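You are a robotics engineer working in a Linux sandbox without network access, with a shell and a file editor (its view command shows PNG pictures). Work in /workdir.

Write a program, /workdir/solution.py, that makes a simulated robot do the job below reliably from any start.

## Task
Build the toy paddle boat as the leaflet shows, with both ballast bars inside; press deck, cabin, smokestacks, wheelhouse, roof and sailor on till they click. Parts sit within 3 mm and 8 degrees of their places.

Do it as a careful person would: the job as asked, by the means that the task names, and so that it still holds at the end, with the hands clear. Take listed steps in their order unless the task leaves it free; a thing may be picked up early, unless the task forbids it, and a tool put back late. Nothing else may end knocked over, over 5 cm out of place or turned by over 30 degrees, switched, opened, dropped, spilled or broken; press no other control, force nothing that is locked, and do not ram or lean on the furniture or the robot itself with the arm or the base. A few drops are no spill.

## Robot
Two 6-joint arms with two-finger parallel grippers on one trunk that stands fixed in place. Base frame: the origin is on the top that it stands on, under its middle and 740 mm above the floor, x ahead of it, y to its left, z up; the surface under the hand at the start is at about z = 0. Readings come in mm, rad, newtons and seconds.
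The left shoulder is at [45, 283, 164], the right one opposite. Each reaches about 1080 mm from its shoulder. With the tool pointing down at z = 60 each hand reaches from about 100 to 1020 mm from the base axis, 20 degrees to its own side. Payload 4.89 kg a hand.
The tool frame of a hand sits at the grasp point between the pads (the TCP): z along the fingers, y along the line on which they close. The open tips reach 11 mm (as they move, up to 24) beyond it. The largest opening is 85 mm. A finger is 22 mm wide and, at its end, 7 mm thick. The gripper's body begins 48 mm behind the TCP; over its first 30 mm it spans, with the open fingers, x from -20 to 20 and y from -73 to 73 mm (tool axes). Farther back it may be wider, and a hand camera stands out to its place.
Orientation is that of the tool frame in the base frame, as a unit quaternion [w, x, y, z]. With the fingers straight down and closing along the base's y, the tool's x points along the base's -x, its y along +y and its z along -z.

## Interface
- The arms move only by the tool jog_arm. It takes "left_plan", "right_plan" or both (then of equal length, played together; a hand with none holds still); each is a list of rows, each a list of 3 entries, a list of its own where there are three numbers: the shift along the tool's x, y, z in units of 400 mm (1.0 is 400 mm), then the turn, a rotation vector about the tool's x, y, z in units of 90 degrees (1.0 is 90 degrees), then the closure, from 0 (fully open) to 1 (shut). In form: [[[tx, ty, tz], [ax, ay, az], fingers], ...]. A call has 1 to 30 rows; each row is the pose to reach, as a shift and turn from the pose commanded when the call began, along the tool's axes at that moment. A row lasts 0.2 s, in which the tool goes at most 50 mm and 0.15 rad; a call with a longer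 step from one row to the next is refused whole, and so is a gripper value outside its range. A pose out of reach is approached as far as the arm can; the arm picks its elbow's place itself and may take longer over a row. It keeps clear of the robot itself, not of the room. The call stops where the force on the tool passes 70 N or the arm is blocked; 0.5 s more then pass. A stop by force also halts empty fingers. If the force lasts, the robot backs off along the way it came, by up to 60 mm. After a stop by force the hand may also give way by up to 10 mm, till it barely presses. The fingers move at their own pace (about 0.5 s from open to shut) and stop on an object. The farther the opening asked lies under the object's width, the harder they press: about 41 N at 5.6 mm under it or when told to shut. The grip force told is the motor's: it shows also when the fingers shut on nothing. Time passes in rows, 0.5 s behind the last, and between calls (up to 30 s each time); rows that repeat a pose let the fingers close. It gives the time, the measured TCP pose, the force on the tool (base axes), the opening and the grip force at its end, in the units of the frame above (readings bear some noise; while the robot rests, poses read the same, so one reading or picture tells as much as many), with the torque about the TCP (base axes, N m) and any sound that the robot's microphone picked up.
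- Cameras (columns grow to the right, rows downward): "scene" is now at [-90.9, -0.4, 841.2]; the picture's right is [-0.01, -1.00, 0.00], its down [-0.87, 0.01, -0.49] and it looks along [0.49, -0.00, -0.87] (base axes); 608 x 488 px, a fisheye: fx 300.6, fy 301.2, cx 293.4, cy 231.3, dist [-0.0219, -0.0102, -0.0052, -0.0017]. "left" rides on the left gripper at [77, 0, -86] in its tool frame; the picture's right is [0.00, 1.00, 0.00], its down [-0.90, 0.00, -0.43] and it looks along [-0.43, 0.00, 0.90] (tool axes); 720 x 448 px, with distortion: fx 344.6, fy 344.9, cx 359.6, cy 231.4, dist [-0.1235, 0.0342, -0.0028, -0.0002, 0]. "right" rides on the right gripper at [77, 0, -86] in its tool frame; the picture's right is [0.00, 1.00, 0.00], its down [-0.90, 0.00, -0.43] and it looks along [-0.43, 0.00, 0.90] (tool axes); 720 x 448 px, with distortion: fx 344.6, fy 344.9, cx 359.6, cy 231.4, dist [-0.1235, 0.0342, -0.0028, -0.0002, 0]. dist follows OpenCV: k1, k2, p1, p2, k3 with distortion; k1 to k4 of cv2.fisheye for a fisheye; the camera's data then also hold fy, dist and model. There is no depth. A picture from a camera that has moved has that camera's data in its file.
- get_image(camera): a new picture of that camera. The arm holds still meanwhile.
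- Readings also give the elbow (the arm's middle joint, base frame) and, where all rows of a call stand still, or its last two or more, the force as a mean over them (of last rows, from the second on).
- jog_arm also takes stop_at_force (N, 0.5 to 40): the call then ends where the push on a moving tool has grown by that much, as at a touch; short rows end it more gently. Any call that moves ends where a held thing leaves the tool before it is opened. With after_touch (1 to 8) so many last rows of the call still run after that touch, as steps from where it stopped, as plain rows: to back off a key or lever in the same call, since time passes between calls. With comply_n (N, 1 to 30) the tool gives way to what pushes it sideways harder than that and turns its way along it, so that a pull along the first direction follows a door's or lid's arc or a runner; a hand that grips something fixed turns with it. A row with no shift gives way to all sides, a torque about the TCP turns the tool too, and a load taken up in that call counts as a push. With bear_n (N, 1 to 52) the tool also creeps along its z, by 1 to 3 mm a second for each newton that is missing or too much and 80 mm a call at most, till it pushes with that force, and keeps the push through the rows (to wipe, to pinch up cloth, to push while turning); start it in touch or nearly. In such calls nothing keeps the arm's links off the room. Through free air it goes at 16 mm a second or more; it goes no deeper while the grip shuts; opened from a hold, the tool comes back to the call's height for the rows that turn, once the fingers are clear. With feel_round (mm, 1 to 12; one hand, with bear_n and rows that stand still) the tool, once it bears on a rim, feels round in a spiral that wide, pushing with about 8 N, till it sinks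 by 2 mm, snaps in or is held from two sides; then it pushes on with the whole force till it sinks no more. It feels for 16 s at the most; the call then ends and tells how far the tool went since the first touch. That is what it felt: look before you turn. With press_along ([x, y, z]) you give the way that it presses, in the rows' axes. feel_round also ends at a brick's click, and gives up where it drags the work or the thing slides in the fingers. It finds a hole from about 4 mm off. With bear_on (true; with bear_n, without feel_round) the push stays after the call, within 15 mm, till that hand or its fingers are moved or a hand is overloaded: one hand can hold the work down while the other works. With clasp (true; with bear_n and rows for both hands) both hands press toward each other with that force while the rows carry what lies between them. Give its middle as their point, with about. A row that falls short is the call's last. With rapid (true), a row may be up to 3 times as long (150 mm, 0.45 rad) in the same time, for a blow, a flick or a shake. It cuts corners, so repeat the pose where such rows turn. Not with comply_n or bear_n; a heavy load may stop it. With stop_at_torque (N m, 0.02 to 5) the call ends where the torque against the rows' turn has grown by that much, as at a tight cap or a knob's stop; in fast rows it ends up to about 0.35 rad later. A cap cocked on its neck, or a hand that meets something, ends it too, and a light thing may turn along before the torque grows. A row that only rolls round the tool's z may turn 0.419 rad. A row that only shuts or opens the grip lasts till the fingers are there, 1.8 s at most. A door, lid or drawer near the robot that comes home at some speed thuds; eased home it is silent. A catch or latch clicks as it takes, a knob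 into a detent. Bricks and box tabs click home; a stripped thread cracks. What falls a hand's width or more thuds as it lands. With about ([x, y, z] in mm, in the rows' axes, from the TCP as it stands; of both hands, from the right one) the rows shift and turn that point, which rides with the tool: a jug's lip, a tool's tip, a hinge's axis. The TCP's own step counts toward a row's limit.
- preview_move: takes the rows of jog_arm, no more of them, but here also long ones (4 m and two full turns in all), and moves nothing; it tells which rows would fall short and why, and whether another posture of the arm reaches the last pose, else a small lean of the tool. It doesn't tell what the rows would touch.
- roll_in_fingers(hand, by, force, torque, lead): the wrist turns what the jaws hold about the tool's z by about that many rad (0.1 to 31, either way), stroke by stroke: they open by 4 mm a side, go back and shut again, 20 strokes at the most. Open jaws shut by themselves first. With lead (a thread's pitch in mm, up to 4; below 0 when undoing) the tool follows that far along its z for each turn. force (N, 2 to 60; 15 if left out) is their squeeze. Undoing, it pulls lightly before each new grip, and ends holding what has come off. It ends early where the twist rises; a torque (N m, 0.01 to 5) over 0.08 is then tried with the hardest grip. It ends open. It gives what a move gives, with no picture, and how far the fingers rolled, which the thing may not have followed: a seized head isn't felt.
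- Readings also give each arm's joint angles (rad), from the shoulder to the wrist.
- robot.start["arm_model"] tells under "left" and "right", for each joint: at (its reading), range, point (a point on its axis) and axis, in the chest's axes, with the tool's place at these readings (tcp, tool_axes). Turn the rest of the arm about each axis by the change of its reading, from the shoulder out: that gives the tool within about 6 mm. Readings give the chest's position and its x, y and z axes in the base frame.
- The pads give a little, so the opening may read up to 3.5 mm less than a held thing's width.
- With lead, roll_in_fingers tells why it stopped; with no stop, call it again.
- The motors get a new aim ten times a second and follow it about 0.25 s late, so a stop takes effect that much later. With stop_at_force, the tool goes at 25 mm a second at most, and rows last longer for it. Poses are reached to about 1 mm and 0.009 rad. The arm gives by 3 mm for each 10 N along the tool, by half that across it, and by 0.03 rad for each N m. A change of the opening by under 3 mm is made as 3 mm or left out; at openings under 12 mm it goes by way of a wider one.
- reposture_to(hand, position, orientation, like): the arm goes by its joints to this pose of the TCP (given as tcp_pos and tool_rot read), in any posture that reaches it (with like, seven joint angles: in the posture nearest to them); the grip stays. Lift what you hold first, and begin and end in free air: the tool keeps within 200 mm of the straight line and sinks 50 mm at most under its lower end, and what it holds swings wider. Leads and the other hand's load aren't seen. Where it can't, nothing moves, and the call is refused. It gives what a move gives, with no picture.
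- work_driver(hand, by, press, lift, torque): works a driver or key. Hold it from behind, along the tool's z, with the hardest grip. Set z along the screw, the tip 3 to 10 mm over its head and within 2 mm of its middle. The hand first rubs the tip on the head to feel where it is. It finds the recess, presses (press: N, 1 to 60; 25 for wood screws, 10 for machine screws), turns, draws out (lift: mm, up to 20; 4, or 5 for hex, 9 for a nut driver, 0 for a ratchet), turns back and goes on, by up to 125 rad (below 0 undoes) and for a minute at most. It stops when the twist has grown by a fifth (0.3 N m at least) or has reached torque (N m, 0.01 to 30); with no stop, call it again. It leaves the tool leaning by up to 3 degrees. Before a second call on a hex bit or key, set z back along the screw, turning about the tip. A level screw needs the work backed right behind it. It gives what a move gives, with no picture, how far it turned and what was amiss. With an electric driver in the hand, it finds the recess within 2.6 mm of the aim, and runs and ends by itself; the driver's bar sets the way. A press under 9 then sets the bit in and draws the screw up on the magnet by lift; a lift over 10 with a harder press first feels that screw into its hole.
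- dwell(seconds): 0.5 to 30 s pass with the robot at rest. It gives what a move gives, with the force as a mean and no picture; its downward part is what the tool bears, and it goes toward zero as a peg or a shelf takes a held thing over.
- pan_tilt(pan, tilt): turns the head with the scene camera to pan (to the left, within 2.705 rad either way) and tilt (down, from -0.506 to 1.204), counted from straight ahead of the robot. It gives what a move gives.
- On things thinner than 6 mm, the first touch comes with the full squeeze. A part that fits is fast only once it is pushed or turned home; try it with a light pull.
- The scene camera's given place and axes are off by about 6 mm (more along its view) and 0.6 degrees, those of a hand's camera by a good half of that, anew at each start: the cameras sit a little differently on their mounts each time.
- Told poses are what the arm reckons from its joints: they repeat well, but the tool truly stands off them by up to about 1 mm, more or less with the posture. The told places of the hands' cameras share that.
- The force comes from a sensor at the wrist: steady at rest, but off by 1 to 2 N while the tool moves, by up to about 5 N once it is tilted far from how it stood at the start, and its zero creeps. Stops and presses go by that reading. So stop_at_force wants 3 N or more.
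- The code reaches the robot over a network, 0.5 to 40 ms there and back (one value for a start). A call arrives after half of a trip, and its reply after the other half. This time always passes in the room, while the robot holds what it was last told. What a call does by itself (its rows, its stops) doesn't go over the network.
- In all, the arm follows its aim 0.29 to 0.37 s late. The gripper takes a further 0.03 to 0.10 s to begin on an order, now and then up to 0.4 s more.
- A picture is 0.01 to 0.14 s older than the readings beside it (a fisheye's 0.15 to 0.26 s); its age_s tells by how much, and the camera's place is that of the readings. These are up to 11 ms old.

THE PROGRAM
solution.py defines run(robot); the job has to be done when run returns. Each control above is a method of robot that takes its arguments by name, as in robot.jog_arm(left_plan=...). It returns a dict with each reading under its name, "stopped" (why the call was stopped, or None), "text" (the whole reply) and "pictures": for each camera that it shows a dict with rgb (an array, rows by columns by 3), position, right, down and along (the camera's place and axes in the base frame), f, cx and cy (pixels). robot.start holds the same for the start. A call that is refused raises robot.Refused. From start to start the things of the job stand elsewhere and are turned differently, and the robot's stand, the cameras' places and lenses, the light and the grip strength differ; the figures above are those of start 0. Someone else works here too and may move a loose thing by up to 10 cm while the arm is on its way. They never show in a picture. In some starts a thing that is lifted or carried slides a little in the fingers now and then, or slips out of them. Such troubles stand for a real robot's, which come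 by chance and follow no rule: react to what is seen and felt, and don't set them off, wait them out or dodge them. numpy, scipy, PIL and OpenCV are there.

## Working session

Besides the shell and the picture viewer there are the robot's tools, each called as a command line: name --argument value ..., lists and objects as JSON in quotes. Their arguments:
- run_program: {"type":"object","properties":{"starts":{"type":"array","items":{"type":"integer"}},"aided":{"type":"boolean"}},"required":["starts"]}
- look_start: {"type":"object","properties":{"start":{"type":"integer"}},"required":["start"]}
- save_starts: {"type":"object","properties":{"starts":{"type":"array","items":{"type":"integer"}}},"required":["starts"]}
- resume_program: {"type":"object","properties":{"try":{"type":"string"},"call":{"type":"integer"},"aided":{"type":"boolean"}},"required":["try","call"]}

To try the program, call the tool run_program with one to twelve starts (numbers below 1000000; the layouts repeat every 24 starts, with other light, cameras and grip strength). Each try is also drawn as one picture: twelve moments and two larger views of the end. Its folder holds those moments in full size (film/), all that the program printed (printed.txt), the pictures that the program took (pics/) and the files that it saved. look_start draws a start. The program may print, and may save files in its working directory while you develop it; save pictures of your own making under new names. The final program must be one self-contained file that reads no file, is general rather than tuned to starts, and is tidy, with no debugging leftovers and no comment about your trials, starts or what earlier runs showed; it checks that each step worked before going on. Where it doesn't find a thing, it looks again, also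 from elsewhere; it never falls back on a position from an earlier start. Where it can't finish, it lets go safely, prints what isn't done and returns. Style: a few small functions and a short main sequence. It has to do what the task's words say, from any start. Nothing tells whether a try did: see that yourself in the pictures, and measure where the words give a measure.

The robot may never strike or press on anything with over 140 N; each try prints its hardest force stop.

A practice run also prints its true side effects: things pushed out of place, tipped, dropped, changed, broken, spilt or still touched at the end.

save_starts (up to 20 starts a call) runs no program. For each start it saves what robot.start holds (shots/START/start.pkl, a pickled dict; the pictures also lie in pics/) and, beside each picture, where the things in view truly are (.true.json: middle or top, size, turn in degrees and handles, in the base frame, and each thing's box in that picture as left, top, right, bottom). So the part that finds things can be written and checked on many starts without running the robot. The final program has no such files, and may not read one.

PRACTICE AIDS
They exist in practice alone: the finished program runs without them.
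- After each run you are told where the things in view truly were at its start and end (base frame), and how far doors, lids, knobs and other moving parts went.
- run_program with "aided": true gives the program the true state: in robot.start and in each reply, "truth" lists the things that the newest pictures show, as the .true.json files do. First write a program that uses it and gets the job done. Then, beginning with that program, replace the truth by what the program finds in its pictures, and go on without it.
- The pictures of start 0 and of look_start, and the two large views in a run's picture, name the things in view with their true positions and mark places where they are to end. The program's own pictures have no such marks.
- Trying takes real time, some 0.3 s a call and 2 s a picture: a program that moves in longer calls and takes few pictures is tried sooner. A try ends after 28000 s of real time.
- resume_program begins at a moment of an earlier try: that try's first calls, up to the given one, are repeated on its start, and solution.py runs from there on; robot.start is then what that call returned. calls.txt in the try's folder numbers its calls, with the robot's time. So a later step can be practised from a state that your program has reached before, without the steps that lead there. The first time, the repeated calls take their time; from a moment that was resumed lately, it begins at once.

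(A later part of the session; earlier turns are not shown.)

run_program --starts '[20,26,29,32,46,27]' --aided true

```text
start 20: the program ran to its end; ended at 1008 s after 496 calls; force stops 0; side effects: none; picture: runs/021_start20/film.png
truly, at the start (base frame, mm): steel ballast bar middle [249.0, -102.0, 16.0], turned 24.0 degrees; steel ballast bar middle [382.0, -10.0, 16.0], turned 56.0 degrees; paddle wheel middle [198.0, -241.0, 28.0], turned 45.0 degrees; toy life ring middle [373.0, -100.0, 14.0], turned 111.0 degrees; boat mast middle [438.0, -35.0, 42.0], turned 45.0 degrees; boat deck middle [99.0, -156.0, 22.0], turned 45.0 degrees; boat cabin middle [459.0, 263.0, 27.0], turned 24.0 degrees; boat smokestack middle [508.0, 54.0, 17.0], turned -11.0 degrees; boat smokestack middle [644.0, 70.0, 13.0], turned -39.0 degrees; boat wheelhouse middle [488.0, -94.0, 20.0], turned -38.0 degrees; wheelhouse roof middle [629.0, 198.0, 12.0], turned 157.0 degrees; toy sailor middle [446.0, 17.0, 18.0], turned -4.0 degrees; paddle boat hull middle [333.0, 37.0, 25.0], turned 45.0 degrees; paddle boat leaflet middle [192.0, 244.0, 133.0], turned 44.0 degrees; paddle boat work board middle [346.0, -7.0, 13.0], turned 45.0 degrees
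truly, at the end (base frame, mm): steel ballast bar middle [315.0, 18.0, 20.0], turned 46.0 degrees; steel ballast bar middle [358.0, 61.0, 20.0], turned 46.0 degrees; paddle wheel middle [265.0, -33.0, 33.0], turned 45.0 degrees; toy life ring middle [371.0, 74.0, 50.0], turned 92.0 degrees; boat mast middle [392.0, 96.0, 78.0], turned 59.0 degrees; boat deck middle [351.0, 54.0, 49.0], turned 45.0 degrees; boat cabin middle [332.0, 35.0, 63.0], turned 45.0 degrees; boat smokestack middle [324.0, 11.0, 93.0], turned 142.0 degrees; boat smokestack middle [308.0, 27.0, 93.0], turned 145.0 degrees; boat wheelhouse middle [345.0, 48.0, 89.0], turned -135.0 degrees; wheelhouse roof middle [345.0, 48.0, 103.0], turned 135.0 degrees; toy sailor middle [296.0, -1.0, 64.0], turned -161.0 degrees

start 26: the program ran to its end; ended at 1041 s after 505 calls; force stops 0; side effects: none; picture: runs/021_start26/film.png
truly, at the start (base frame, mm): steel ballast bar middle [235.0, -88.0, 16.0], turned 23.0 degrees; steel ballast bar middle [281.0, -121.0, 16.0], turned -27.0 degrees; paddle wheel middle [198.0, -170.0, 28.0], turned 45.0 degrees; toy life ring middle [378.0, -30.0, 14.0], turned -74.0 degrees; boat mast middle [438.0, 35.0, 42.0], turned 45.0 degrees; boat deck middle [132.0, -31.0, 22.0], turned 45.0 degrees; boat cabin middle [595.0, 339.0, 23.0], turned -16.0 degrees; boat smokestack middle [479.0, 211.0, 17.0], turned 113.0 degrees; boat smokestack middle [532.0, 273.0, 17.0], turned -2.0 degrees; boat wheelhouse middle [512.0, 175.0, 25.0], turned -154.0 degrees; wheelhouse roof middle [465.0, 354.0, 14.0], turned -134.0 degrees; toy sailor middle [519.0, 56.0, 17.0], turned 150.0 degrees; paddle boat leaflet middle [154.0, 242.0,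 133.0], turned 48.0 degrees; paddle boat hull middle [333.0, 107.0, 25.0], turned 45.0 degrees; paddle boat work board middle [346.0, 64.0, 13.0], turned 45.0 degrees
truly, at the end (base frame, mm): steel ballast bar middle [357.0, 130.0, 20.0], turned 45.0 degrees; steel ballast bar middle [314.0, 87.0, 20.0], turned 45.0 degrees; paddle wheel middle [262.0, 38.0, 33.0], turned 45.0 degrees; toy life ring middle [371.0, 144.0, 50.0], turned -99.0 degrees; boat mast middle [392.0, 165.0, 78.0], turned 61.0 degrees; boat deck middle [350.0, 124.0, 49.0], turned 45.0 degrees; boat cabin middle [331.0, 105.0, 63.0], turned 45.0 degrees; boat smokestack middle [324.0, 81.0, 93.0], turned -18.0 degrees; boat smokestack middle [307.0, 98.0, 93.0], turned -136.0 degrees; boat wheelhouse middle [345.0, 118.0, 89.0], turned -135.0 degrees; wheelhouse roof middle [345.0, 118.0, 103.0], turned 135.0 degrees; toy sailor middle [295.0, 69.0, 64.0], turned -148.0 degrees
Setback: the fingers did not get the smokestack.

start 29: the program ran to its end; ended at 1121 s after 546 calls; force stops 0; side effects: none; picture: runs/021_start29/film.png
truly, at the start (base frame, mm): steel ballast bar middle [260.0, -117.0, 16.0], turned 83.0 degrees; steel ballast bar middle [228.0, -81.0, 16.0], turned 47.0 degrees; paddle wheel middle [198.0, -170.0, 28.0], turned 45.0 degrees; toy life ring middle [324.0, -78.0, 14.0], turned -136.0 degrees; boat mast middle [438.0, 35.0, 42.0], turned 45.0 degrees; boat deck middle [94.0, -79.0, 22.0], turned 55.0 degrees; boat cabin middle [604.0, 262.0, 27.0], turned -109.0 degrees; boat smokestack middle [506.0, 112.0, 17.0], turned -121.0 degrees; boat smokestack middle [523.0, 288.0, 17.0], turned 117.0 degrees; boat wheelhouse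 middle [575.0, 81.0, 22.0], turned -105.0 degrees; wheelhouse roof middle [579.0, 338.0, 5.0], turned -125.0 degrees; toy sailor middle [456.0, 105.0, 18.0], turned -114.0 degrees; paddle boat leaflet middle [168.0, 260.0, 133.0], turned 49.0 degrees; paddle boat hull middle [333.0, 107.0, 25.0], turned 45.0 degrees; paddle boat work board middle [346.0, 64.0, 13.0], turned 45.0 degrees
truly, at the end (base frame, mm): steel ballast bar middle [315.0, 89.0, 20.0], turned 44.0 degrees; steel ballast bar middle [357.0, 132.0, 20.0], turned 45.0 degrees; paddle wheel middle [265.0, 39.0, 33.0], turned 45.0 degrees; toy life ring middle [372.0, 146.0, 50.0], turned -102.0 degrees; boat mast middle [393.0, 167.0, 78.0], turned 47.0 degrees; boat deck middle [351.0, 125.0, 49.0], turned 45.0 degrees; boat cabin middle [332.0, 106.0, 63.0], turned 45.0 degrees; boat smokestack middle [308.0, 99.0, 93.0], turned 117.0 degrees; boat smokestack middle [325.0, 82.0, 93.0], turned -10.0 degrees; boat wheelhouse middle [346.0, 120.0, 89.0], turned 135.0 degrees; wheelhouse roof middle [346.0, 120.0, 103.0], turned -135.0 degrees; toy sailor middle [296.0, 70.0, 64.0], turned -125.0 degrees

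start 32: the program ran to its end; ended at 999 s after 499 calls; force stops 0; side effects: none; picture: runs/021_start32/film.png
truly, at the start (base frame, mm): steel ballast bar middle [266.0, -109.0, 16.0], turned -37.0 degrees; steel ballast bar middle [322.0, -103.0, 16.0], turned 178.0 degrees; paddle wheel middle [198.0, -241.0, 28.0], turned 45.0 degrees; toy life ring middle [211.0, -134.0, 14.0], turned -74.0 degrees; boat mast middle [438.0, -35.0, 42.0], turned 45.0 degrees; boat deck middle [48.0, -150.0, 22.0], turned -132.0 degrees; boat cabin middle [478.0, 281.0, 27.0], turned 128.0 degrees; boat smokestack middle [507.0, 6.0, 17.0], turned 127.0 degrees; boat smokestack middle [614.0, 17.0, 8.0], turned 82.0 degrees; boat wheelhouse middle [484.0, 138.0, 25.0], turned 45.0 degrees; wheelhouse roof middle [571.0, 139.0, 14.0], turned -19.0 degrees; toy sailor middle [477.0, 62.0, 17.0], turned 161.0 degrees; paddle boat work board middle [346.0, -7.0, 13.0], turned 45.0 degrees; paddle boat hull middle [333.0, 36.0, 25.0], turned 45.0 degrees; paddle boat leaflet middle [199.0, 246.0, 133.0], turned 47.0 degrees
truly, at the end (base frame, mm): paddle wheel middle [264.0, -34.0, 33.0], turned 45.0 degrees; toy life ring middle [371.0, 74.0, 50.0], turned -59.0 degrees; boat mast middle [393.0, 95.0, 78.0], turned 60.0 degrees; boat deck middle [351.0, 53.0, 49.0], turned 45.0 degrees; boat cabin middle [332.0, 34.0, 63.0], turned 45.0 degrees; boat smokestack middle [324.0, 10.0, 93.0], turned -35.0 degrees; boat smokestack middle [308.0, 27.0, 93.0], turned 173.0 degrees; boat wheelhouse middle [345.0, 48.0, 89.0], turned 46.0 degrees; wheelhouse roof middle [345.0, 48.0, 103.0], turned -45.0 degrees; toy sailor middle [296.0, -2.0, 64.0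], turned -139.0 degrees

start 46: the program ran to its end; ended at 1279 s after 589 calls; force stops 0; side effects: none; picture: runs/021_start46/film.png
truly, at the start (base frame, mm): steel ballast bar middle [381.0, -18.0, 16.0], turned 162.0 degrees; steel ballast bar middle [400.0, -78.0, 16.0], turned -151.0 degrees; paddle wheel middle [523.0, -156.0, 28.0], turned 135.0 degrees; toy life ring middle [340.0, 46.0, 14.0], turned 87.0 degrees; boat deck middle [385.0, -222.0, 22.0], turned 135.0 degrees; boat cabin middle [21.0, 158.0, 27.0], turned -34.0 degrees; boat smokestack middle [278.0, 228.0, 12.0], turned 92.0 degrees; boat smokestack middle [85.0, 103.0, 17.0], turned 38.0 degrees; boat wheelhouse middle [358.0, 136.0, 22.0], turned 86.0 degrees; wheelhouse roof middle [139.0, 215.0, 14.0], turned -124.0 degrees; toy sailor middle [264.0, 65.0, 18.0], turned 100.0 degrees; paddle boat work board middle [290.0, -7.0, 13.0], turned 135.0 degrees; paddle boat hull middle [246.0, -20.0, 25.0], turned 135.0 degrees
truly, at the end (base frame, mm): paddle wheel middle [320.0, -92.0, 33.0], turned 135.0 degrees; toy life ring middle [213.0, 15.0, 50.0], turned -63.0 degrees; boat mast middle [191.0, 36.0, 78.0], turned 112.0 degrees; boat deck middle [233.0, -6.0, 49.0], turned 135.0 degrees; boat cabin middle [252.0, -25.0, 63.0], turned 135.0 degrees; boat smokestack middle [276.0, -33.0, 93.0], turned 68.0 degrees; boat smokestack middle [259.0, -49.0, 93.0], turned 46.0 degrees; boat wheelhouse middle [239.0, -11.0, 89.0], turned 135.0 degrees; wheelhouse roof middle [239.0, -11.0, 103.0], turned -134.0 degrees; toy sailor middle [288.0, -61.0, 64.0], turned -56.0 degrees
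Not done: the deck did not click.

start 27: the program ran to its end; ended at 1217 s after 584 calls; force stops 0; side effects: none; picture: runs/021_start27/film.png
truly, at the start (base frame, mm): steel ballast bar middle [640.0, -262.0, 16.0], turned 168.0 degrees; steel ballast bar middle [627.0, -297.0, 16.0], turned 7.0 degrees; paddle wheel middle [660.0, -380.0, 28.0], turned 90.0 degrees; toy life ring middle [646.0, -149.0, 14.0], turned 36.0 degrees; boat mast middle [685.0, -65.0, 42.0], turned 90.0 degrees; boat deck middle [515.0, -329.0, 22.0], turned 90.0 degrees; boat cabin middle [575.0, 214.0, 27.0], turned -177.0 degrees; boat smokestack middle [709.0, -119.0, 17.0], turned 164.0 degrees; boat smokestack middle [688.0, 180.0, 17.0], turned -78.0 degrees; boat wheelhouse middle [664.0, 51.0, 25.0], turned -84.0 degrees; wheelhouse roof middle [747.0, 208.0, 12.0], turned 162.0 degrees; toy sailor middle [757.0, -51.0, 12.0], turned -61.0 degrees; paddle boat leaflet middle [325.0, -112.0, 133.0], turned 87.0 degrees; paddle boat hull middle [560.0, -89.0, 25.0], turned 90.0 degrees; paddle boat work board middle [600.0, -110.0, 13.0], turned 90.0 degrees
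truly, at the end (base frame, mm): paddle wheel middle [559.0, -193.0, 33.0], turned 90.0 degrees; toy life ring middle [559.0, -40.0, 50.0], turned 58.0 degrees; boat mast middle [559.0, -10.0, 78.0], turned 101.0 degrees; boat deck middle [559.0, -70.0, 49.0], turned 90.0 degrees; boat cabin middle [560.0, -97.0, 63.0], turned 90.0 degrees; boat smokestack middle [571.0, -119.0, 93.0], turned -92.0 degrees; boat smokestack middle [548.0, -119.0, 93.0], turned -146.0 degrees; boat wheelhouse middle [560.0, -78.0, 89.0], turned 0.0 degrees; wheelhouse roof middle [560.0, -78.0, 103.0], turned 90.0 degrees; toy sailor middle [560.0, -148.0, 64.0], turned -78.0 degrees
Setback: the deck has been moved.
```

```bash
cd /workdir; dev/lg 21:46 | grep -A28 "hover deck" | cut -c1-170; sed -n '/^touch/,/^pressed/p' runs/021_start46/log.txt | sed 's/stops so far[^|]*//' | cut -c1-170 | head -40
```

```text
#161 P41 hover deck [0.68 0.57 0.45] [ 0.11 -0.27 -0.2 ] ERR [ 0.7 -0.5 -0.8] yaw 0.3
#164 closed [-0.82 -0.07 0.02] 56.0
#165 P42 grip deck [0.53] [-0.21 0.44 0.06] ERR [-0.2 0.1 -0.4] yaw 0.4
#170 P43 grip deck [ 0.6 0.39 0.01 -0.06] [-0.14 -0.15 0.27] ERR [ 0.3 -0.4 0.1] yaw 0.4
#170  boat [-0.12 -0.93 0.45 -0.02 -0.02 -0.07] [0.86 0.96 0.16] ERR [ 0.5 -0.2 -0.1] yaw 0.3
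#174 P44 grip deck [0.6 0.4 0.1 0.07] [ 0.13 -0.04 0.34] ERR [ 0.2 -0.6 -0.7] yaw 0.4
#174  boat [-0.28 0.86 -0.11 -0.01 -0.01 0.44] [0.52 0.88 0.11] ERR [ 0.2 -0.9 -0.2] yaw 0.8
#177 down [0.56 0.21 3.51]
#178 felt [-1.14 1.51 0.11] False
 #179 [466s] jog_arm l1 t=416 [245.9 -20. 63. ] F=[1.9 1. 4.6] w=63.6 g=0.5 heard: snap
#186 P45 P46  boat [-0.8 -1.31 -0.27 -0. -0.01 -0.89] [0.86 0.77 0.07] ERR [ 0.3 -0.2 -0.5] yaw 0.9
#186 seated 0.51 0.51
#186 examine deck 0.51 ERR [ 0.7 -0.2 -1.1] yaw 0.2 seat 0
#190 touch 0.7
#197 pressed deck False
#204 P47 P48  boat [-1.94 0.02 0.36 0.06 0.05 -0.11] [0.81 0.79 0.08] ERR [ 0.6 -0.6 -0.1] yaw 0.8
#204 seated 0.74 0.74
#204 examine deck 0.74 ERR [-0. -0.6 -0.7] yaw 0.3 seat 0
#208 touch 0.3
#215 pressed deck False
#222 P49 P50  boat [-1.98 0.11 -0.02 -0.03 -0.04 0.12] [0.84 0.78 0.09] ERR [-0. -0.1 -0.2] yaw 0.9
#222 seated 0.57 0.57
#222 examine deck 0.57 ERR [ 0.4 -0.3 -0.7] yaw 0.3 seat 0
#226 touch 0.4
#233 pressed deck False
#240 P51 P52  boat [-2.19 0.04 -0.03 0. 0.04 -0.03] [0.85 0.77 0.08] ERR [ 0.5 0.3 -0.2] yaw 0.9
#240 seated 0.6 0.6
#240 examine deck 0.6 ERR [ 0.8 -0.7 -0.8] yaw 0.3 seat 0
#247 P53 P54 seated 0 0.62
touch 0.7
    #191 [498s] jog_arm l4 {'bear_n': 12} t=446 [239.  -11.4  81.7] F=[-1.9  2.6 10.8] w=0.0 g=26.7 
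    #192 [501s] jog_arm l4 {'bear_n': 18} t=447 [239.2 -11.6  81.6] F=[-3.   4.3 18.3] w=0.0 g=27.1 
    #193 [504s] jog_arm l4 {'bear_n': 25} t=449 [239.3 -11.8  81.6] F=[-0.9  5.9 23.4] w=0.0 g=27.3 
    #194 [507s] jog_arm l4 {'bear_n': 32} t=450 [239.3 -12.   81.6] F=[-2.7  8.2 34.1] w=0.0 g=27.1 
    #195 [510s] jog_arm l4 {'bear_n': 39} t=452 [239.5 -12.3  81.6] F=[-3.2  9.  39. ] w=0.0 g=27.0 
    #196 [513s] jog_arm l4 {'bear_n': 46} t=453 [239.8 -12.5  81.5] F=[-4.7  7.4 43.9] w=0.0 g=27.4 
    #197 [516s] jog_arm l4 {'bear_n': 52} t=455 [240.  -12.8  81.4] F=[-5.7  8.6 51.7] w=0.0 g=27.0 
pressed deck False
touch 0.3
    #209 [540s] jog_arm l4 {'bear_n': 12} t=480 [240.  -12.8  81.7] F=[-1.7  3.  11.2] w=0.0 g=27.2 
    #210 [543s] jog_arm l4 {'bear_n': 18} t=481 [240.2 -13.   81.7] F=[-2.5  4.2 16.3] w=0.0 g=26.5 
    #211 [547s] jog_arm l4 {'bear_n': 25} t=482 [240.3 -13.2  81.6] F=[-3.5  5.9 24.3] w=0.0 g=27.0 
    #212 [549s] jog_arm l4 {'bear_n': 32} t=484 [240.7 -13.4  81.5] F=[-4.8  7.6 32.2] w=0.0 g=27.0 
    #213 [552s] jog_arm l4 {'bear_n': 39} t=486 [240.8 -13.6  81.5] F=[-3.7  6.4 39.2] w=0.0 g=26.8 
    #214 [555s] jog_arm l4 {'bear_n': 46} t=487 [241.1 -13.9  81.4] F=[-4.5  7.6 44.4] w=0.0 g=26.9 
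    #215 [558s] jog_arm l4 {'bear_n': 52} t=488 [241.3 -14.1  81.5] F=[-5.7  8.7 51.9] w=0.0 g=26.3 
pressed deck False
touch 0.4
    #227 [584s] jog_arm l4 {'bear_n': 12} t=513 [241.6 -14.8  81.8] F=[-2.3  2.9 11.5] w=0.0 g=26.9 
    #228 [587s] jog_arm l4 {'bear_n': 18} t=515 [241.7 -14.9  81.8] F=[-3.1  4.2 16.6] w=0.0 g=26.8 
    #229 [589s] jog_arm l4 {'bear_n': 25} t=516 [241.9 -15.1  81.7] F=[-4.2  5.9 24.4] w=0.0 g=27.1 
    #230 [592s] jog_arm l4 {'bear_n': 32} t=518 [241.9 -15.4  81.4] F=[-2.5  7.4 31.7] w=0.0 g=26.8 
    #231 [595s] jog_arm l4 {'bear_n': 39} t=519 [242.1 -15.5  81.4] F=[-4.   6.5 39.3] w=0.0 g=27.2 
    #232 [598s] jog_arm l4 {'bear_n': 46} t=521 [242.4 -15.8  81.3] F=[-4.9  7.8 44.4] w=0.0 g=26.4 
    #233 [601s] jog_arm l4 {'bear_n': 52} t=522 [242.7 -15.6  81.4] F=[-5.9  9.  51.9] w=0.0 g=26.4 
pressed deck False
touch 1.1
    #280 [695s] jog_arm l4 {'bear_n': 12} t=628 [256.3 -29.2  97.7] F=[ 0.6  0.1 10.2] w=0.0 g=26.9 
    #281 [697s] jog_arm l4 {'bear_n': 18} t=629 [256.7 -29.4  97.5] F=[-1.8  1.2 17.7] w=0.0 g=26.9 
    #282 [700s] jog_arm l4 {'bear_n': 25} t=631 [256.  -29.3  96.6] F=[-2.1  2.7 23.4] w=0.0 g=27.0 heard: snap
pressed cabin True
touch 1.1
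    #346 [830s] jog_arm l4 {'bear_n': 12} t=760 [260.5 -50.7 137.9] F=[-0.5  1.1 12.1] w=0.0 g=26.8 
    #347 [833s] jog_arm l4 {'bear_n': 18} t=761 [260.7 -51.1 137.8] F=[-1.3  0.8 19.1] w=0.0 g=26.4 
    #348 [836s] jog_arm l4 {'bear_n': 25} t=762 [260.3 -51.  136.7] F=[-3.1  3.8 25.3] w=0.0 g=26.7 heard: snap
pressed smokestack True
touch 0.7
    #386 [910s] jog_arm l4 {'bear_n': 12} t=840 [276.6 -34.1 137.6] F=[-1.   0.5 11.9] w=0.0 g=27.2 
    #387 [913s] jog_arm l4 {'bear_n': 18} t=842 [276.6 -34.6 136.7] F=[-3.   0.9 17.8] w=0.0 g=27.0 heard: snap
```

```bash
cd /workdir; for s in 20 26 29 32 46 27; do echo "== $s"; dev/lg 21:$s | grep -E "down |felt|SETBACK|pressed|find boat|leant" | sed -E 's/#[0-9]+ //; s/P[0-9]+ //g; s/down \[ ?[-0-9.]+ +[-0-9.]+ +([-0-9.]+) ?\]/\1/; s/pressed ([a-z]{4})[a-z]* /\1:/' | tr '\n' ' ' | cut -c1-700; echo; done; grep -h "heard: snap" runs/021_start*/log.txt | grep -o "bear_n': [0-9]*" | sort | uniq -c
```

```text
== 20
0.51 0.26 0.13 1.75 deck:True 1.68 cabi:True 0.76 smok:True 7.92 felt [-3.13 1.48 1.02] True smok:True 0.66 whee:True 1.62 roof:True 0.41 7.22 felt [-2.13 -0.64 0.02] True -0. 

== 26
3.59 felt [ 1.47 -2.2 -1.21] True 0.71 1.21 1.35 deck:True 1.42 cabi:True 7.05 felt [ 1.78 -1.34 -1.05] True SETBACK the fingers did not get the smokestack -0.34 smok:True 1.25 whee:True 2.21 roof:True 0.48 6.21 felt [-1.02 -1.14 -0.19] True -0.28 

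== 29
-0.16 0.6 0.64 1.83 deck:True 2.45 cabi:True 0.35 8.09 felt [ 1.9 -0.04 -0.71] True -0.17 smok:True 1.28 whee:True 2.03 roof:True 0.94 6.86 felt [-1.74 -2.1 -0.84] True 0.47 

== 32
0.13 -0.65 0.61 2.26 deck:True 1.28 cabi:True 1.02 smok:True -0.77 smok:True 6.36 felt [ 1.32 -1.75 2.06] True whee:True 1.95 roof:True -1.08 4.88 felt [-0.95 -0.04 0.08] True 0.21 

== 46
-0.54 5.29 felt [-2.73 2.39 0.29] False 0.61 3.51 felt [-1.14 1.51 0.11] False deck:False deck:False deck:False 2.02 cabi:True 0.1 0.56 smok:True 1.24 smok:True 1.7 whee:True 4.67 felt [-1.25 2.01 1.07] False roof:True -0.44 -0.65 sail:True -0.32 

== 27
1.71 5.55 felt [-1.45 -2.85 1.55] False 0.62 SETBACK the deck has been moved 4.37 felt [-0.18 1.42 2.07] True deck:True 1.76 cabi:True 0.12 7.07 felt [ 0.95 -1.59 0.17] True smok:True 0.04 smok:True 6.95 felt [-2.27 0.17 2.35] True whee:True 1.98 roof:True -0.33 0.22 6.46 felt [ 0.09 -1.36 -0.24] True 0.12 

      5 bear_n': 12
     15 bear_n': 18
     12 bear_n': 25
      2 bear_n': 32
      7 bear_n': 9
```

```bash
cd /workdir; for s in 20 26 29 32 46 27; do echo "== $s"; dev/lg 21:$s | grep -B7 "felt" | grep -vE "^--|closed|hover" | sed -E 's/#[0-9]+ //; s/ yaw [-0-9.]+//; s/(grip [a-z ]+) \[[^]]*\]/\1/; s/boat (\[[^]]*\]) \[[^]]*\]/boat \1/; s/\[ /[/g' | awk '{printf "%s | ", $0} /felt/{print ""}' | sed -E 's/\| P[0-9]+ grip [a-z ]+/| g/g' | cut -c1-420; done
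```

```text
== 20
P66 grip smokestack [0.87 0.22 0.62] ERR [-1.1 1.3 0.6] | g[-0.03 -0.07 -2.8 ] ERR [-2.9 0.8 -0.2] |  boat [0.57 -0.83 0.02 0.03 0.03 0.06] ERR [0.5 0.4 0.2] | g[-0. -0.06 0.24] ERR [-2.8 0.7 0.3] |  boat [-0.03 -0.07 0.07 -0.02 -0.02 -0.01] ERR [0.5 0.3 0.3] | down [-0.33 0.68 7.92] | felt [-3.13 1.48 1.02] True | 
P98 grip sailor [0.54 0.17 0.39] ERR [-1.2 0.1 0.3] | g[-0.01 0.31 -0.72] ERR [-1.4 -0.5 -0.5] |  boat [1.21 0.42 -0.12 -0.01 0.1 -0.05] ERR [0.1 0.9 0.4] | g[-0.04 -0.03 -1.41] ERR [-1.8 -0.6 1.2] |  boat [-0.09 0.23 0.01 -0.03 -0.02 0.05] ERR [-0.1 1. 0.3] | down [0.47 0.16 7.22] |  [908s] jog_arm r2 {'bear_n': 9, 'feel_round': 3, 'press_along': [np.float64(0.708846573341205), np.float64(0.007354633419053985), np.f
== 26
P18 grip ballast bar [-0.16 -0.78 -0.1 ] ERR [-1.3 -1.6 -0.6] | g[0.02 0.64 0.17] ERR [0.4 -0.3 -0.7] |  boat [-0.09 -0.09 0.03 0. -0. -0.01] ERR [0.1 0.1 -0.1] | g[0.01 -0.33 -0.33] ERR [0.4 -0.4 -0.9] |  boat [-0.03 0.08 -0.06 0. 0.04 0.07] ERR [0. 0.1 -0.2] | down [0.07 0.4 3.59] | felt [1.47 -2.2 -1.21] True | 
P58 grip smokestack [0.59 0.23 0.33] ERR [0.3 0.1 0.1] | g[-0.05 -0.29 -1.77] ERR [1. -0.8 0.5] |  boat [0.3 1.02 0.53 -0.02 -0.05 0.21] ERR [-0.2 1.1 0.6] | g[-0.04 0.01 -0.49] ERR [1.8 -0.8 0.4] |  boat [0.11 0.15 0.21 0.01 -0.03 0.04] ERR [-0.3 1.3 0.8] | down [0.38 -0.34 7.05] |  [555s] jog_arm r2 {'bear_n': 9, 'feel_round': 3, 'press_along': [np.float64(0.8681560648210181), np.float64(0.00034798399273633374), np
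P101 grip sailor [1.03 0.16 0.83] ERR [-0.3 -0.7 0.6] | g[-0.02 -0.1 -0.7 ] ERR [-0.8 0.1 0.2] |  boat [0.84 -0.38 -0.45 -0.12 0.02 -0.06] ERR [1.4 1. 0.4] | g[-0.03 -0.11 -0.87] ERR [-0.5 -0.3 1. ] |  boat [-0.85 -0.42 0.18 0.02 -0.02 -0.42] ERR [0.9 0.2 0.6] | down [0.08 -0.04 6.21] |  [919s] jog_arm r2 {'bear_n': 9, 'feel_round': 3, 'press_along': [np.float64(0.7055238102858674), np.float64(-0.004254855225900411),
== 29
P69 grip smokestack [1.17 -0.18 0.81] ERR [1.2 0.3 0.7] | g[-0.02 -0.2 -1.28] ERR [1.6 0.3 0. ] |  boat [0.4 0.62 0.47 -0.04 -0. 0.17] ERR [-0.2 0.8 0.3] | g[-0.02 0.19 0.17] ERR [1.6 0.2 -0. ] |  boat [-0.1 0.19 -0.11 0.01 -0. -0.01] ERR [-0.4 0.8 0.2] | down [-0.3 -0.04 8.09] |  [648s] jog_arm r2 {'bear_n': 9, 'feel_round': 3, 'press_along': [np.float64(0.7243009255647506), np.float64(0.009191636111227797), np.floa
P107 grip sailor [0.27 0.05 0.19] ERR [0.6 0.8 0.3] | g[-0.04 0.1 -1.36] ERR [-1.1 -0.2 -0.1] |  boat [1.26 -0.39 0.24 0.06 0.05 -0.06] ERR [1.2 1.5 0.4] | g[-0.05 0.47 -0.88] ERR [-1.8 -0.5 0.7] |  boat [-0.4 0.18 0.28 0.02 -0.06 -0.09] ERR [0.7 1.3 0.7] | down [0.26 -0.2 6.86] |  [1016s] jog_arm r2 {'bear_n': 9, 'feel_round': 3, 'press_along': [np.float64(0.8661880842793391), np.float64(-0.012241781183165323), np.f
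== 32
P74 grip wheelhouse [0.21 -0.8 0.12] ERR [-0.1 -1.7 -0.8] | g[0.02 -0.07 -0.29] ERR [0.2 -0.9 -0.4] |  boat [-0.12 -0.15 -0.21 0.07 0.02 -0.02] ERR [-0.2 -1.3 0. ] | g[-0.02 0.37 -0.42] ERR [-0.5 -1.5 0.5] |  boat [0.06 0.04 0.28 0.02 -0.01 -0.05] ERR [-0.2 -1.2 0.3] | down [-0.48 0.35 6.36] | felt [1.32 -1.75 2.06] True | 
P98 grip sailor [0.73 -0.08 0.51] ERR [-0.2 -1.1 0.2] | g[-0.02 -0.3 -0.64] ERR [-0.5 -1.3 0.1] |  boat [1.01 -0.16 -0.07 0.11 0.08 -0.18] ERR [1.1 0.1 0.4] | g[-0.02 -0.16 -0.6 ] ERR [-0.6 -0.8 0.6] |  boat [-0.89 0.06 0.43 -0.03 -0.06 0.22] ERR [0.5 -0.5 0.8] | down [-0.05 -0.04 4.88] |  [885s] jog_arm r2 {'bear_n': 9, 'feel_round': 3, 'press_along': [np.float64(0.8630588846795879), np.float64(-0.003554471577221774
== 46
P26 grip ballast bar [0.27 -0.37 0.16] ERR [-0.2 -0.4 -0.3] | g[0.02 0.03 -0.73] ERR [0. 0.5 -0. ] |  boat [0.26 -0.78 0.45 -0.05 0.03 -0.07] ERR [-0.2 0.3 0. ] | g[-0.02 0. -0.45] ERR [-0.7 0.2 0.3] |  boat [-0.23 -0.04 -0.13 -0.02 0. 0.05] ERR [-0. 0.2 -0.1] | down [0.47 0.09 5.29] | felt [-2.73 2.39 0.29] False | 
P42 grip deck [-0.21 0.44 0.06] ERR [-0.2 0.1 -0.4] | g[-0.14 -0.15 0.27] ERR [0.3 -0.4 0.1] |  boat [-0.12 -0.93 0.45 -0.02 -0.02 -0.07] ERR [0.5 -0.2 -0.1] | g[0.13 -0.04 0.34] ERR [0.2 -0.6 -0.7] |  boat [-0.28 0.86 -0.11 -0.01 -0.01 0.44] ERR [0.2 -0.9 -0.2] | down [0.56 0.21 3.51] | felt [-1.14 1.51 0.11] False | 
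P94 grip roof [0.04 0.12 0.09] ERR [-0.1 -0.1 -0.3] | g[0.01 -0.28 0.15] ERR [0.4 0.2 -0.9] |  boat [-0. -0.28 0.22 0.04 -0.08 0.08] ERR [0.3 -0. 0.1] | g[-0.02 -0.01 -0.02] ERR [0.3 -0.9 -0.5] |  boat [-0.04 0.43 -0.09 0.02 -0.04 -0.16] ERR [-0. -0.4 0. ] | down [0.35 -0.39 4.67] | felt [-1.25 2.01 1.07] False | 
== 27
P26 grip ballast bar [0.42 0.47 0.25] ERR [0.2 -1.2 1.2] | g[-0.02 -0.55 -0.37] ERR [0.4 0.9 1.4] |  boat [-0.26 -0.25 0.06 0.02 -0.09 0.03] ERR [-0.5 -0.2 -0. ] | g[0.01 -0.1 -0.74] ERR [-0.3 -0.2 2.1] |  boat [0.19 -0.13 0.14 -0. -0. -0.03] ERR [-0.4 -0. 0.1] | down [0.05 0.35 5.55] | felt [-1.45 -2.85 1.55] False | 
P47 grip deck [0.18 0.26 0.01] ERR [-0.3 0.4 -0.4] | g[0.1 0.29 -0.5 ] ERR [-0.4 0.2 0. ] |  boat [-0.09 -0.57 0.07 -0. -0.01 -0.07] ERR [-0.4 0. 0.1] | g[0.07 -0.25 0.24] ERR [-0.7 0.3 0.6] |  boat [-0.86 -0.74 -0.38 -0.01 -0.05 -0.44] ERR [0.2 -0.8 -0.3] | down [0.32 0.32 4.37] | felt [-0.18 1.42 2.07] True | 
P69 grip smokestack [0.9 0.4 0.58] ERR [-0.6 -0.4 -0.1] | g[-0.04 0.4 -1.83] ERR [-0.1 -1.9 0.5] |  boat [1.4 0.39 0.81 -0.04 -0.07 0.12] ERR [-1. 1.1 0.9] | g[-0.03 -0.49 0.15] ERR [0.2 -1. 0.2] |  boat [0.04 -0.14 0.09 0. -0. 0.04] ERR [-0.8 1.1 1. ] | down [0.05 -0.49 7.07] | felt [0.95 -1.59 0.17] True | 
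P85 grip wheelhouse [-0.22 0.63 -0.16] ERR [-0.5 -0.6 -0.5] | g[-0.08 -0.71 -0.32] ERR [-0.2 -0.1 0.9] |  boat [0.51 0.21 0.66 -0.04 -0.05 0.03] ERR [-0.3 -0.1 0.1] | g[-0.08 0.14 -0.06] ERR [-0.2 0.2 0.1] |  boat [-0.32 -0.16 0.29 0. -0.02 0.14] ERR [-0.1 -0.5 0.4] | down [-0.37 -0.23 6.95] | felt [-2.27 0.17 2.35] True | 
P115 grip sailor [0.92 0.22 0.69] ERR [-0.5 0.1 0.5] | g[-0.03 0.28 -1.4 ] ERR [-0.1 -1.6 -0. ] |  boat [1.59 -0.19 0.03 -0.25 0.09 0.47] ERR [-0.4 0.6 0.3] | g[-0.04 0.15 -0.43] ERR [-0.8 -2. 0.3] |  boat [-0.11 0.02 0.26 0.02 -0.03 -0.39] ERR [-0.6 0.5 0.5] | down [-0.51 0.04 6.46] |  [1136s] jog_arm r2 {'bear_n': 9, 'feel_round': 3, 'press_along': [np.float64(0.7080655874138745), np.float64(-0.0015284524219169038)
```

```bash
cd /workdir; for s in 20 26 29 32 46 27; do grep -B3 "^felt" runs/021_start$s/log.txt | grep -E "feel_round|stop_at_force" | sed -E "s/\{'bear_n.*\}/FR/; s/\{'stop_at_force': 4\}//; s/stopped in row ([0-9]+) \([a-z ]+\): the force on the tool changed.*/row \1/; s/; the commanded.*//; s/\[[0-9]+s\] jog_arm//; s/ +/ /g" | cut -c1-250; done | head -36
```

```text
 #295 r22 t=594 [293.2 30.5 118. ] F=[-0.1 -2.1 0. ] w=15.8 g=28.6 row 6
 #296 r2 FR t=599 [290.4 31.3 111.1] F=[-0.4 -1.5 0.7] w=15.8 g=29.1 the right tool went since the first touch: [-2.7, 0.6, -6.7] | stopped in row 2 (right hand): it sank and bears again, or is held from two sides
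 #446 r20 t=889 [282. -9.6 80.9] F=[-0.8 -0.4 0.2] w=16.9 g=27.3 row 6
 #447 r2 FR t=893 [279.4 -10.4 73.7] F=[ 0.4 -1.4 -0.2] w=16.9 g=27.7 the right tool went since the first touch: [-2.6, -1.0, -7.1] | heard: snap | stopped in row 2 (right hand): it sank and bears again, or is held from two sides
 #75 l16 t=176 [312.5 87.7 48. ] F=[ 0.3 -0.5 0.4] w=14.3 g=27.8 row 5
 #76 l2 FR t=184 [313.9 85.1 43.2] F=[-0.8 -0.2 0.4] w=13.9 g=27.5 the left tool went since the first touch: [1.2, -2.5, -4.8] | stopped in row 2 (left hand): it sank and bears again, or is held from two sides
 #255 r21 t=535 [340.1 71.1 121.4] F=[ 1.3 -0.8 0.8] w=15.6 g=23.9 row 6
 #256 r2 FR t=538 [341.5 70.1 113.3] F=[ 1.1 -1.1 1.4] w=15.6 g=23.8 the right tool went since the first touch: [1.0, -0.6, -7.4] | heard: snap | stopped in row 2 (right hand): it sank and bears again, or is held from two sides
 #454 r20 t=924 [282.5 57.3 80.8] F=[1.2 0.6 1.1] w=16.7 g=27.7 row 9
 #455 r2 FR t=926 [281.4 56.2 74.4] F=[1.8 1.2 2. ] w=16.7 g=27.5 the right tool went since the first touch: [-1.0, -0.7, -6.1] | heard: snap | stopped in row 2 (right hand): it sank and bears again, or is held from two sides
 #311 r21 t=643 [340.8 81.4 122.1] F=[0.3 1.4 4.8] w=15.7 g=29.9 row 7
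 #312 r2 FR t=648 [343. 81.4 113.3] F=[0.7 1.4 4.4] w=15.7 g=30.7 the right tool went since the first touch: [2.1, 0.3, -8.6] | heard: snap | stopped in row 2 (right hand): it sank and bears again, or is held from two sides
 #495 r21 t=1003 [284.3 57.9 77.7] F=[ 0.3 -0.3 -5.6] w=16.6 g=28.6 row 8
 #496 r2 FR t=1007 [282.3 56. 70. ] F=[-0.2 0. -5.2] w=16.6 g=27.9 the right tool went since the first touch: [-1.8, -1.6, -7.5] | heard: snap | stopped in row 2 (right hand): it sank and bears again, or is held from two sides
 #332 r20 t=663 [343.6 47.2 112.4] F=[-0.3 0.3 -1. ] w=34.0 g=31.4 row 7
 #333 r2 FR t=671 [345.4 45.1 108.1] F=[-1.2 3. -0.3] w=34.0 g=31.2 the right tool went since the first touch: [1.2, -2.0, 0.8] | stopped in row 2 (right hand): it sank and bears again, or is held from two sides
 #448 r20 t=885 [280.2 -11.7 77.8] F=[ 4.2 -4.3 -0.2] w=16.7 g=28.0 row 9
 #449 r2 FR t=887 [279.3 -11.7 73. ] F=[ 4.9 -4.1 0.9] w=16.7 g=28.5 the right tool went since the first touch: [-0.7, -0.1, -0.9] | heard: snap | stopped in row 2 (right hand): it sank and bears again, or is held from two sides
 #112 l16 t=266 [225.9 1.9 47.7] F=[0.1 0.7 0.3] w=14.1 g=32.7 row 3
 #113 l2 FR t=284 [222.7 4.2 42.7] F=[ 1.5 -1. 10.4] w=14.1 g=32.6 the left tool went since the first touch: [-3.0, 2.2, -0.4]
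 #177 l18 t=397 [249.7 -22. 71. ] F=[-0.1 0.8 0. ] w=56.0 g=30.2 row 7
 #178 l2 FR t=415 [248. -20.7 67.6] F=[ 5.4 0.6 13.7] w=56.4 g=30.9 the left tool went since the first touch: [-1.6, 1.6, -1.0]
 #450 l19 t=960 [244.4 -17.7 128.3] F=[-1.1 1.1 -0.3] w=40.1 g=35.9 row 8
 #451 l2 FR t=977 [242.8 -15.3 124.7] F=[ 0.9 -0.4 9.5] w=40.1 g=36.5 the left tool went since the first touch: [-1.8, 2.1, -3.7]
 #114 l16 t=256 [ 559.9 -131.8 48.2] F=[-0.2 -0.2 -0.4] w=13.9 g=32.1 row 4
 #115 l2 FR t=273 [ 558.4 -135. 44.2] F=[ 2. -2.8 6.9] w=13.9 g=32.0 the left tool went since the first touch: [-1.4, -2.8, -0.3]
 #199 r18 t=443 [560. -98.6 71.2] F=[-0.1 -0.1 -0.7] w=56.0 g=35.6 row 8
 #200 r2 FR t=458 [559.5 -97.5 68.9] F=[ 1.6 -0.7 0.3] w=56.0 g=35.4 the right tool went since the first touch: [-1.0, 1.2, 0.0] | stopped in row 2 (right hand): it sank and bears again, or is held from two sides
 #306 r21 t=655 [ 581.2 -135.6 115.7] F=[ 2.4 -1.5 1.6] w=15.7 g=28.0 row 7
 #307 r2 FR t=659 [ 582.1 -136.7 108.8] F=[ 2.3 -1.5 2.4] w=15.7 g=28.4 the right tool went since the first touch: [0.7, -1.2, -6.6] | stopped in row 2 (right hand): it sank and bears again, or is held from two sides
 #389 l20 t=822 [559.6 -77.7 112.9] F=[0.6 0.6 1.9] w=33.9 g=39.8 row 7
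 #390 l2 FR t=829 [557.7 -77.3 108.3] F=[3.5 0.3 0.4] w=33.9 g=40.3 the left tool went since the first touch: [-2.4, 0.2, 0.8] | stopped in row 2 (left hand): it sank and bears again, or is held from two sides
 #533 r20 t=1110 [ 559.8 -165.9 80.7] F=[1.6 0.3 0.8] w=16.8 g=36.1 row 7
 #534 r2 FR t=1114 [ 560.4 -167.3 74. ] F=[1.2 0.9 1. ] w=16.8 g=36.4 the right tool went since the first touch: [0.3, -1.1, -6.6] | heard: snap | stopped in row 2 (right hand): it sank and bears again, or is held from two sides
```

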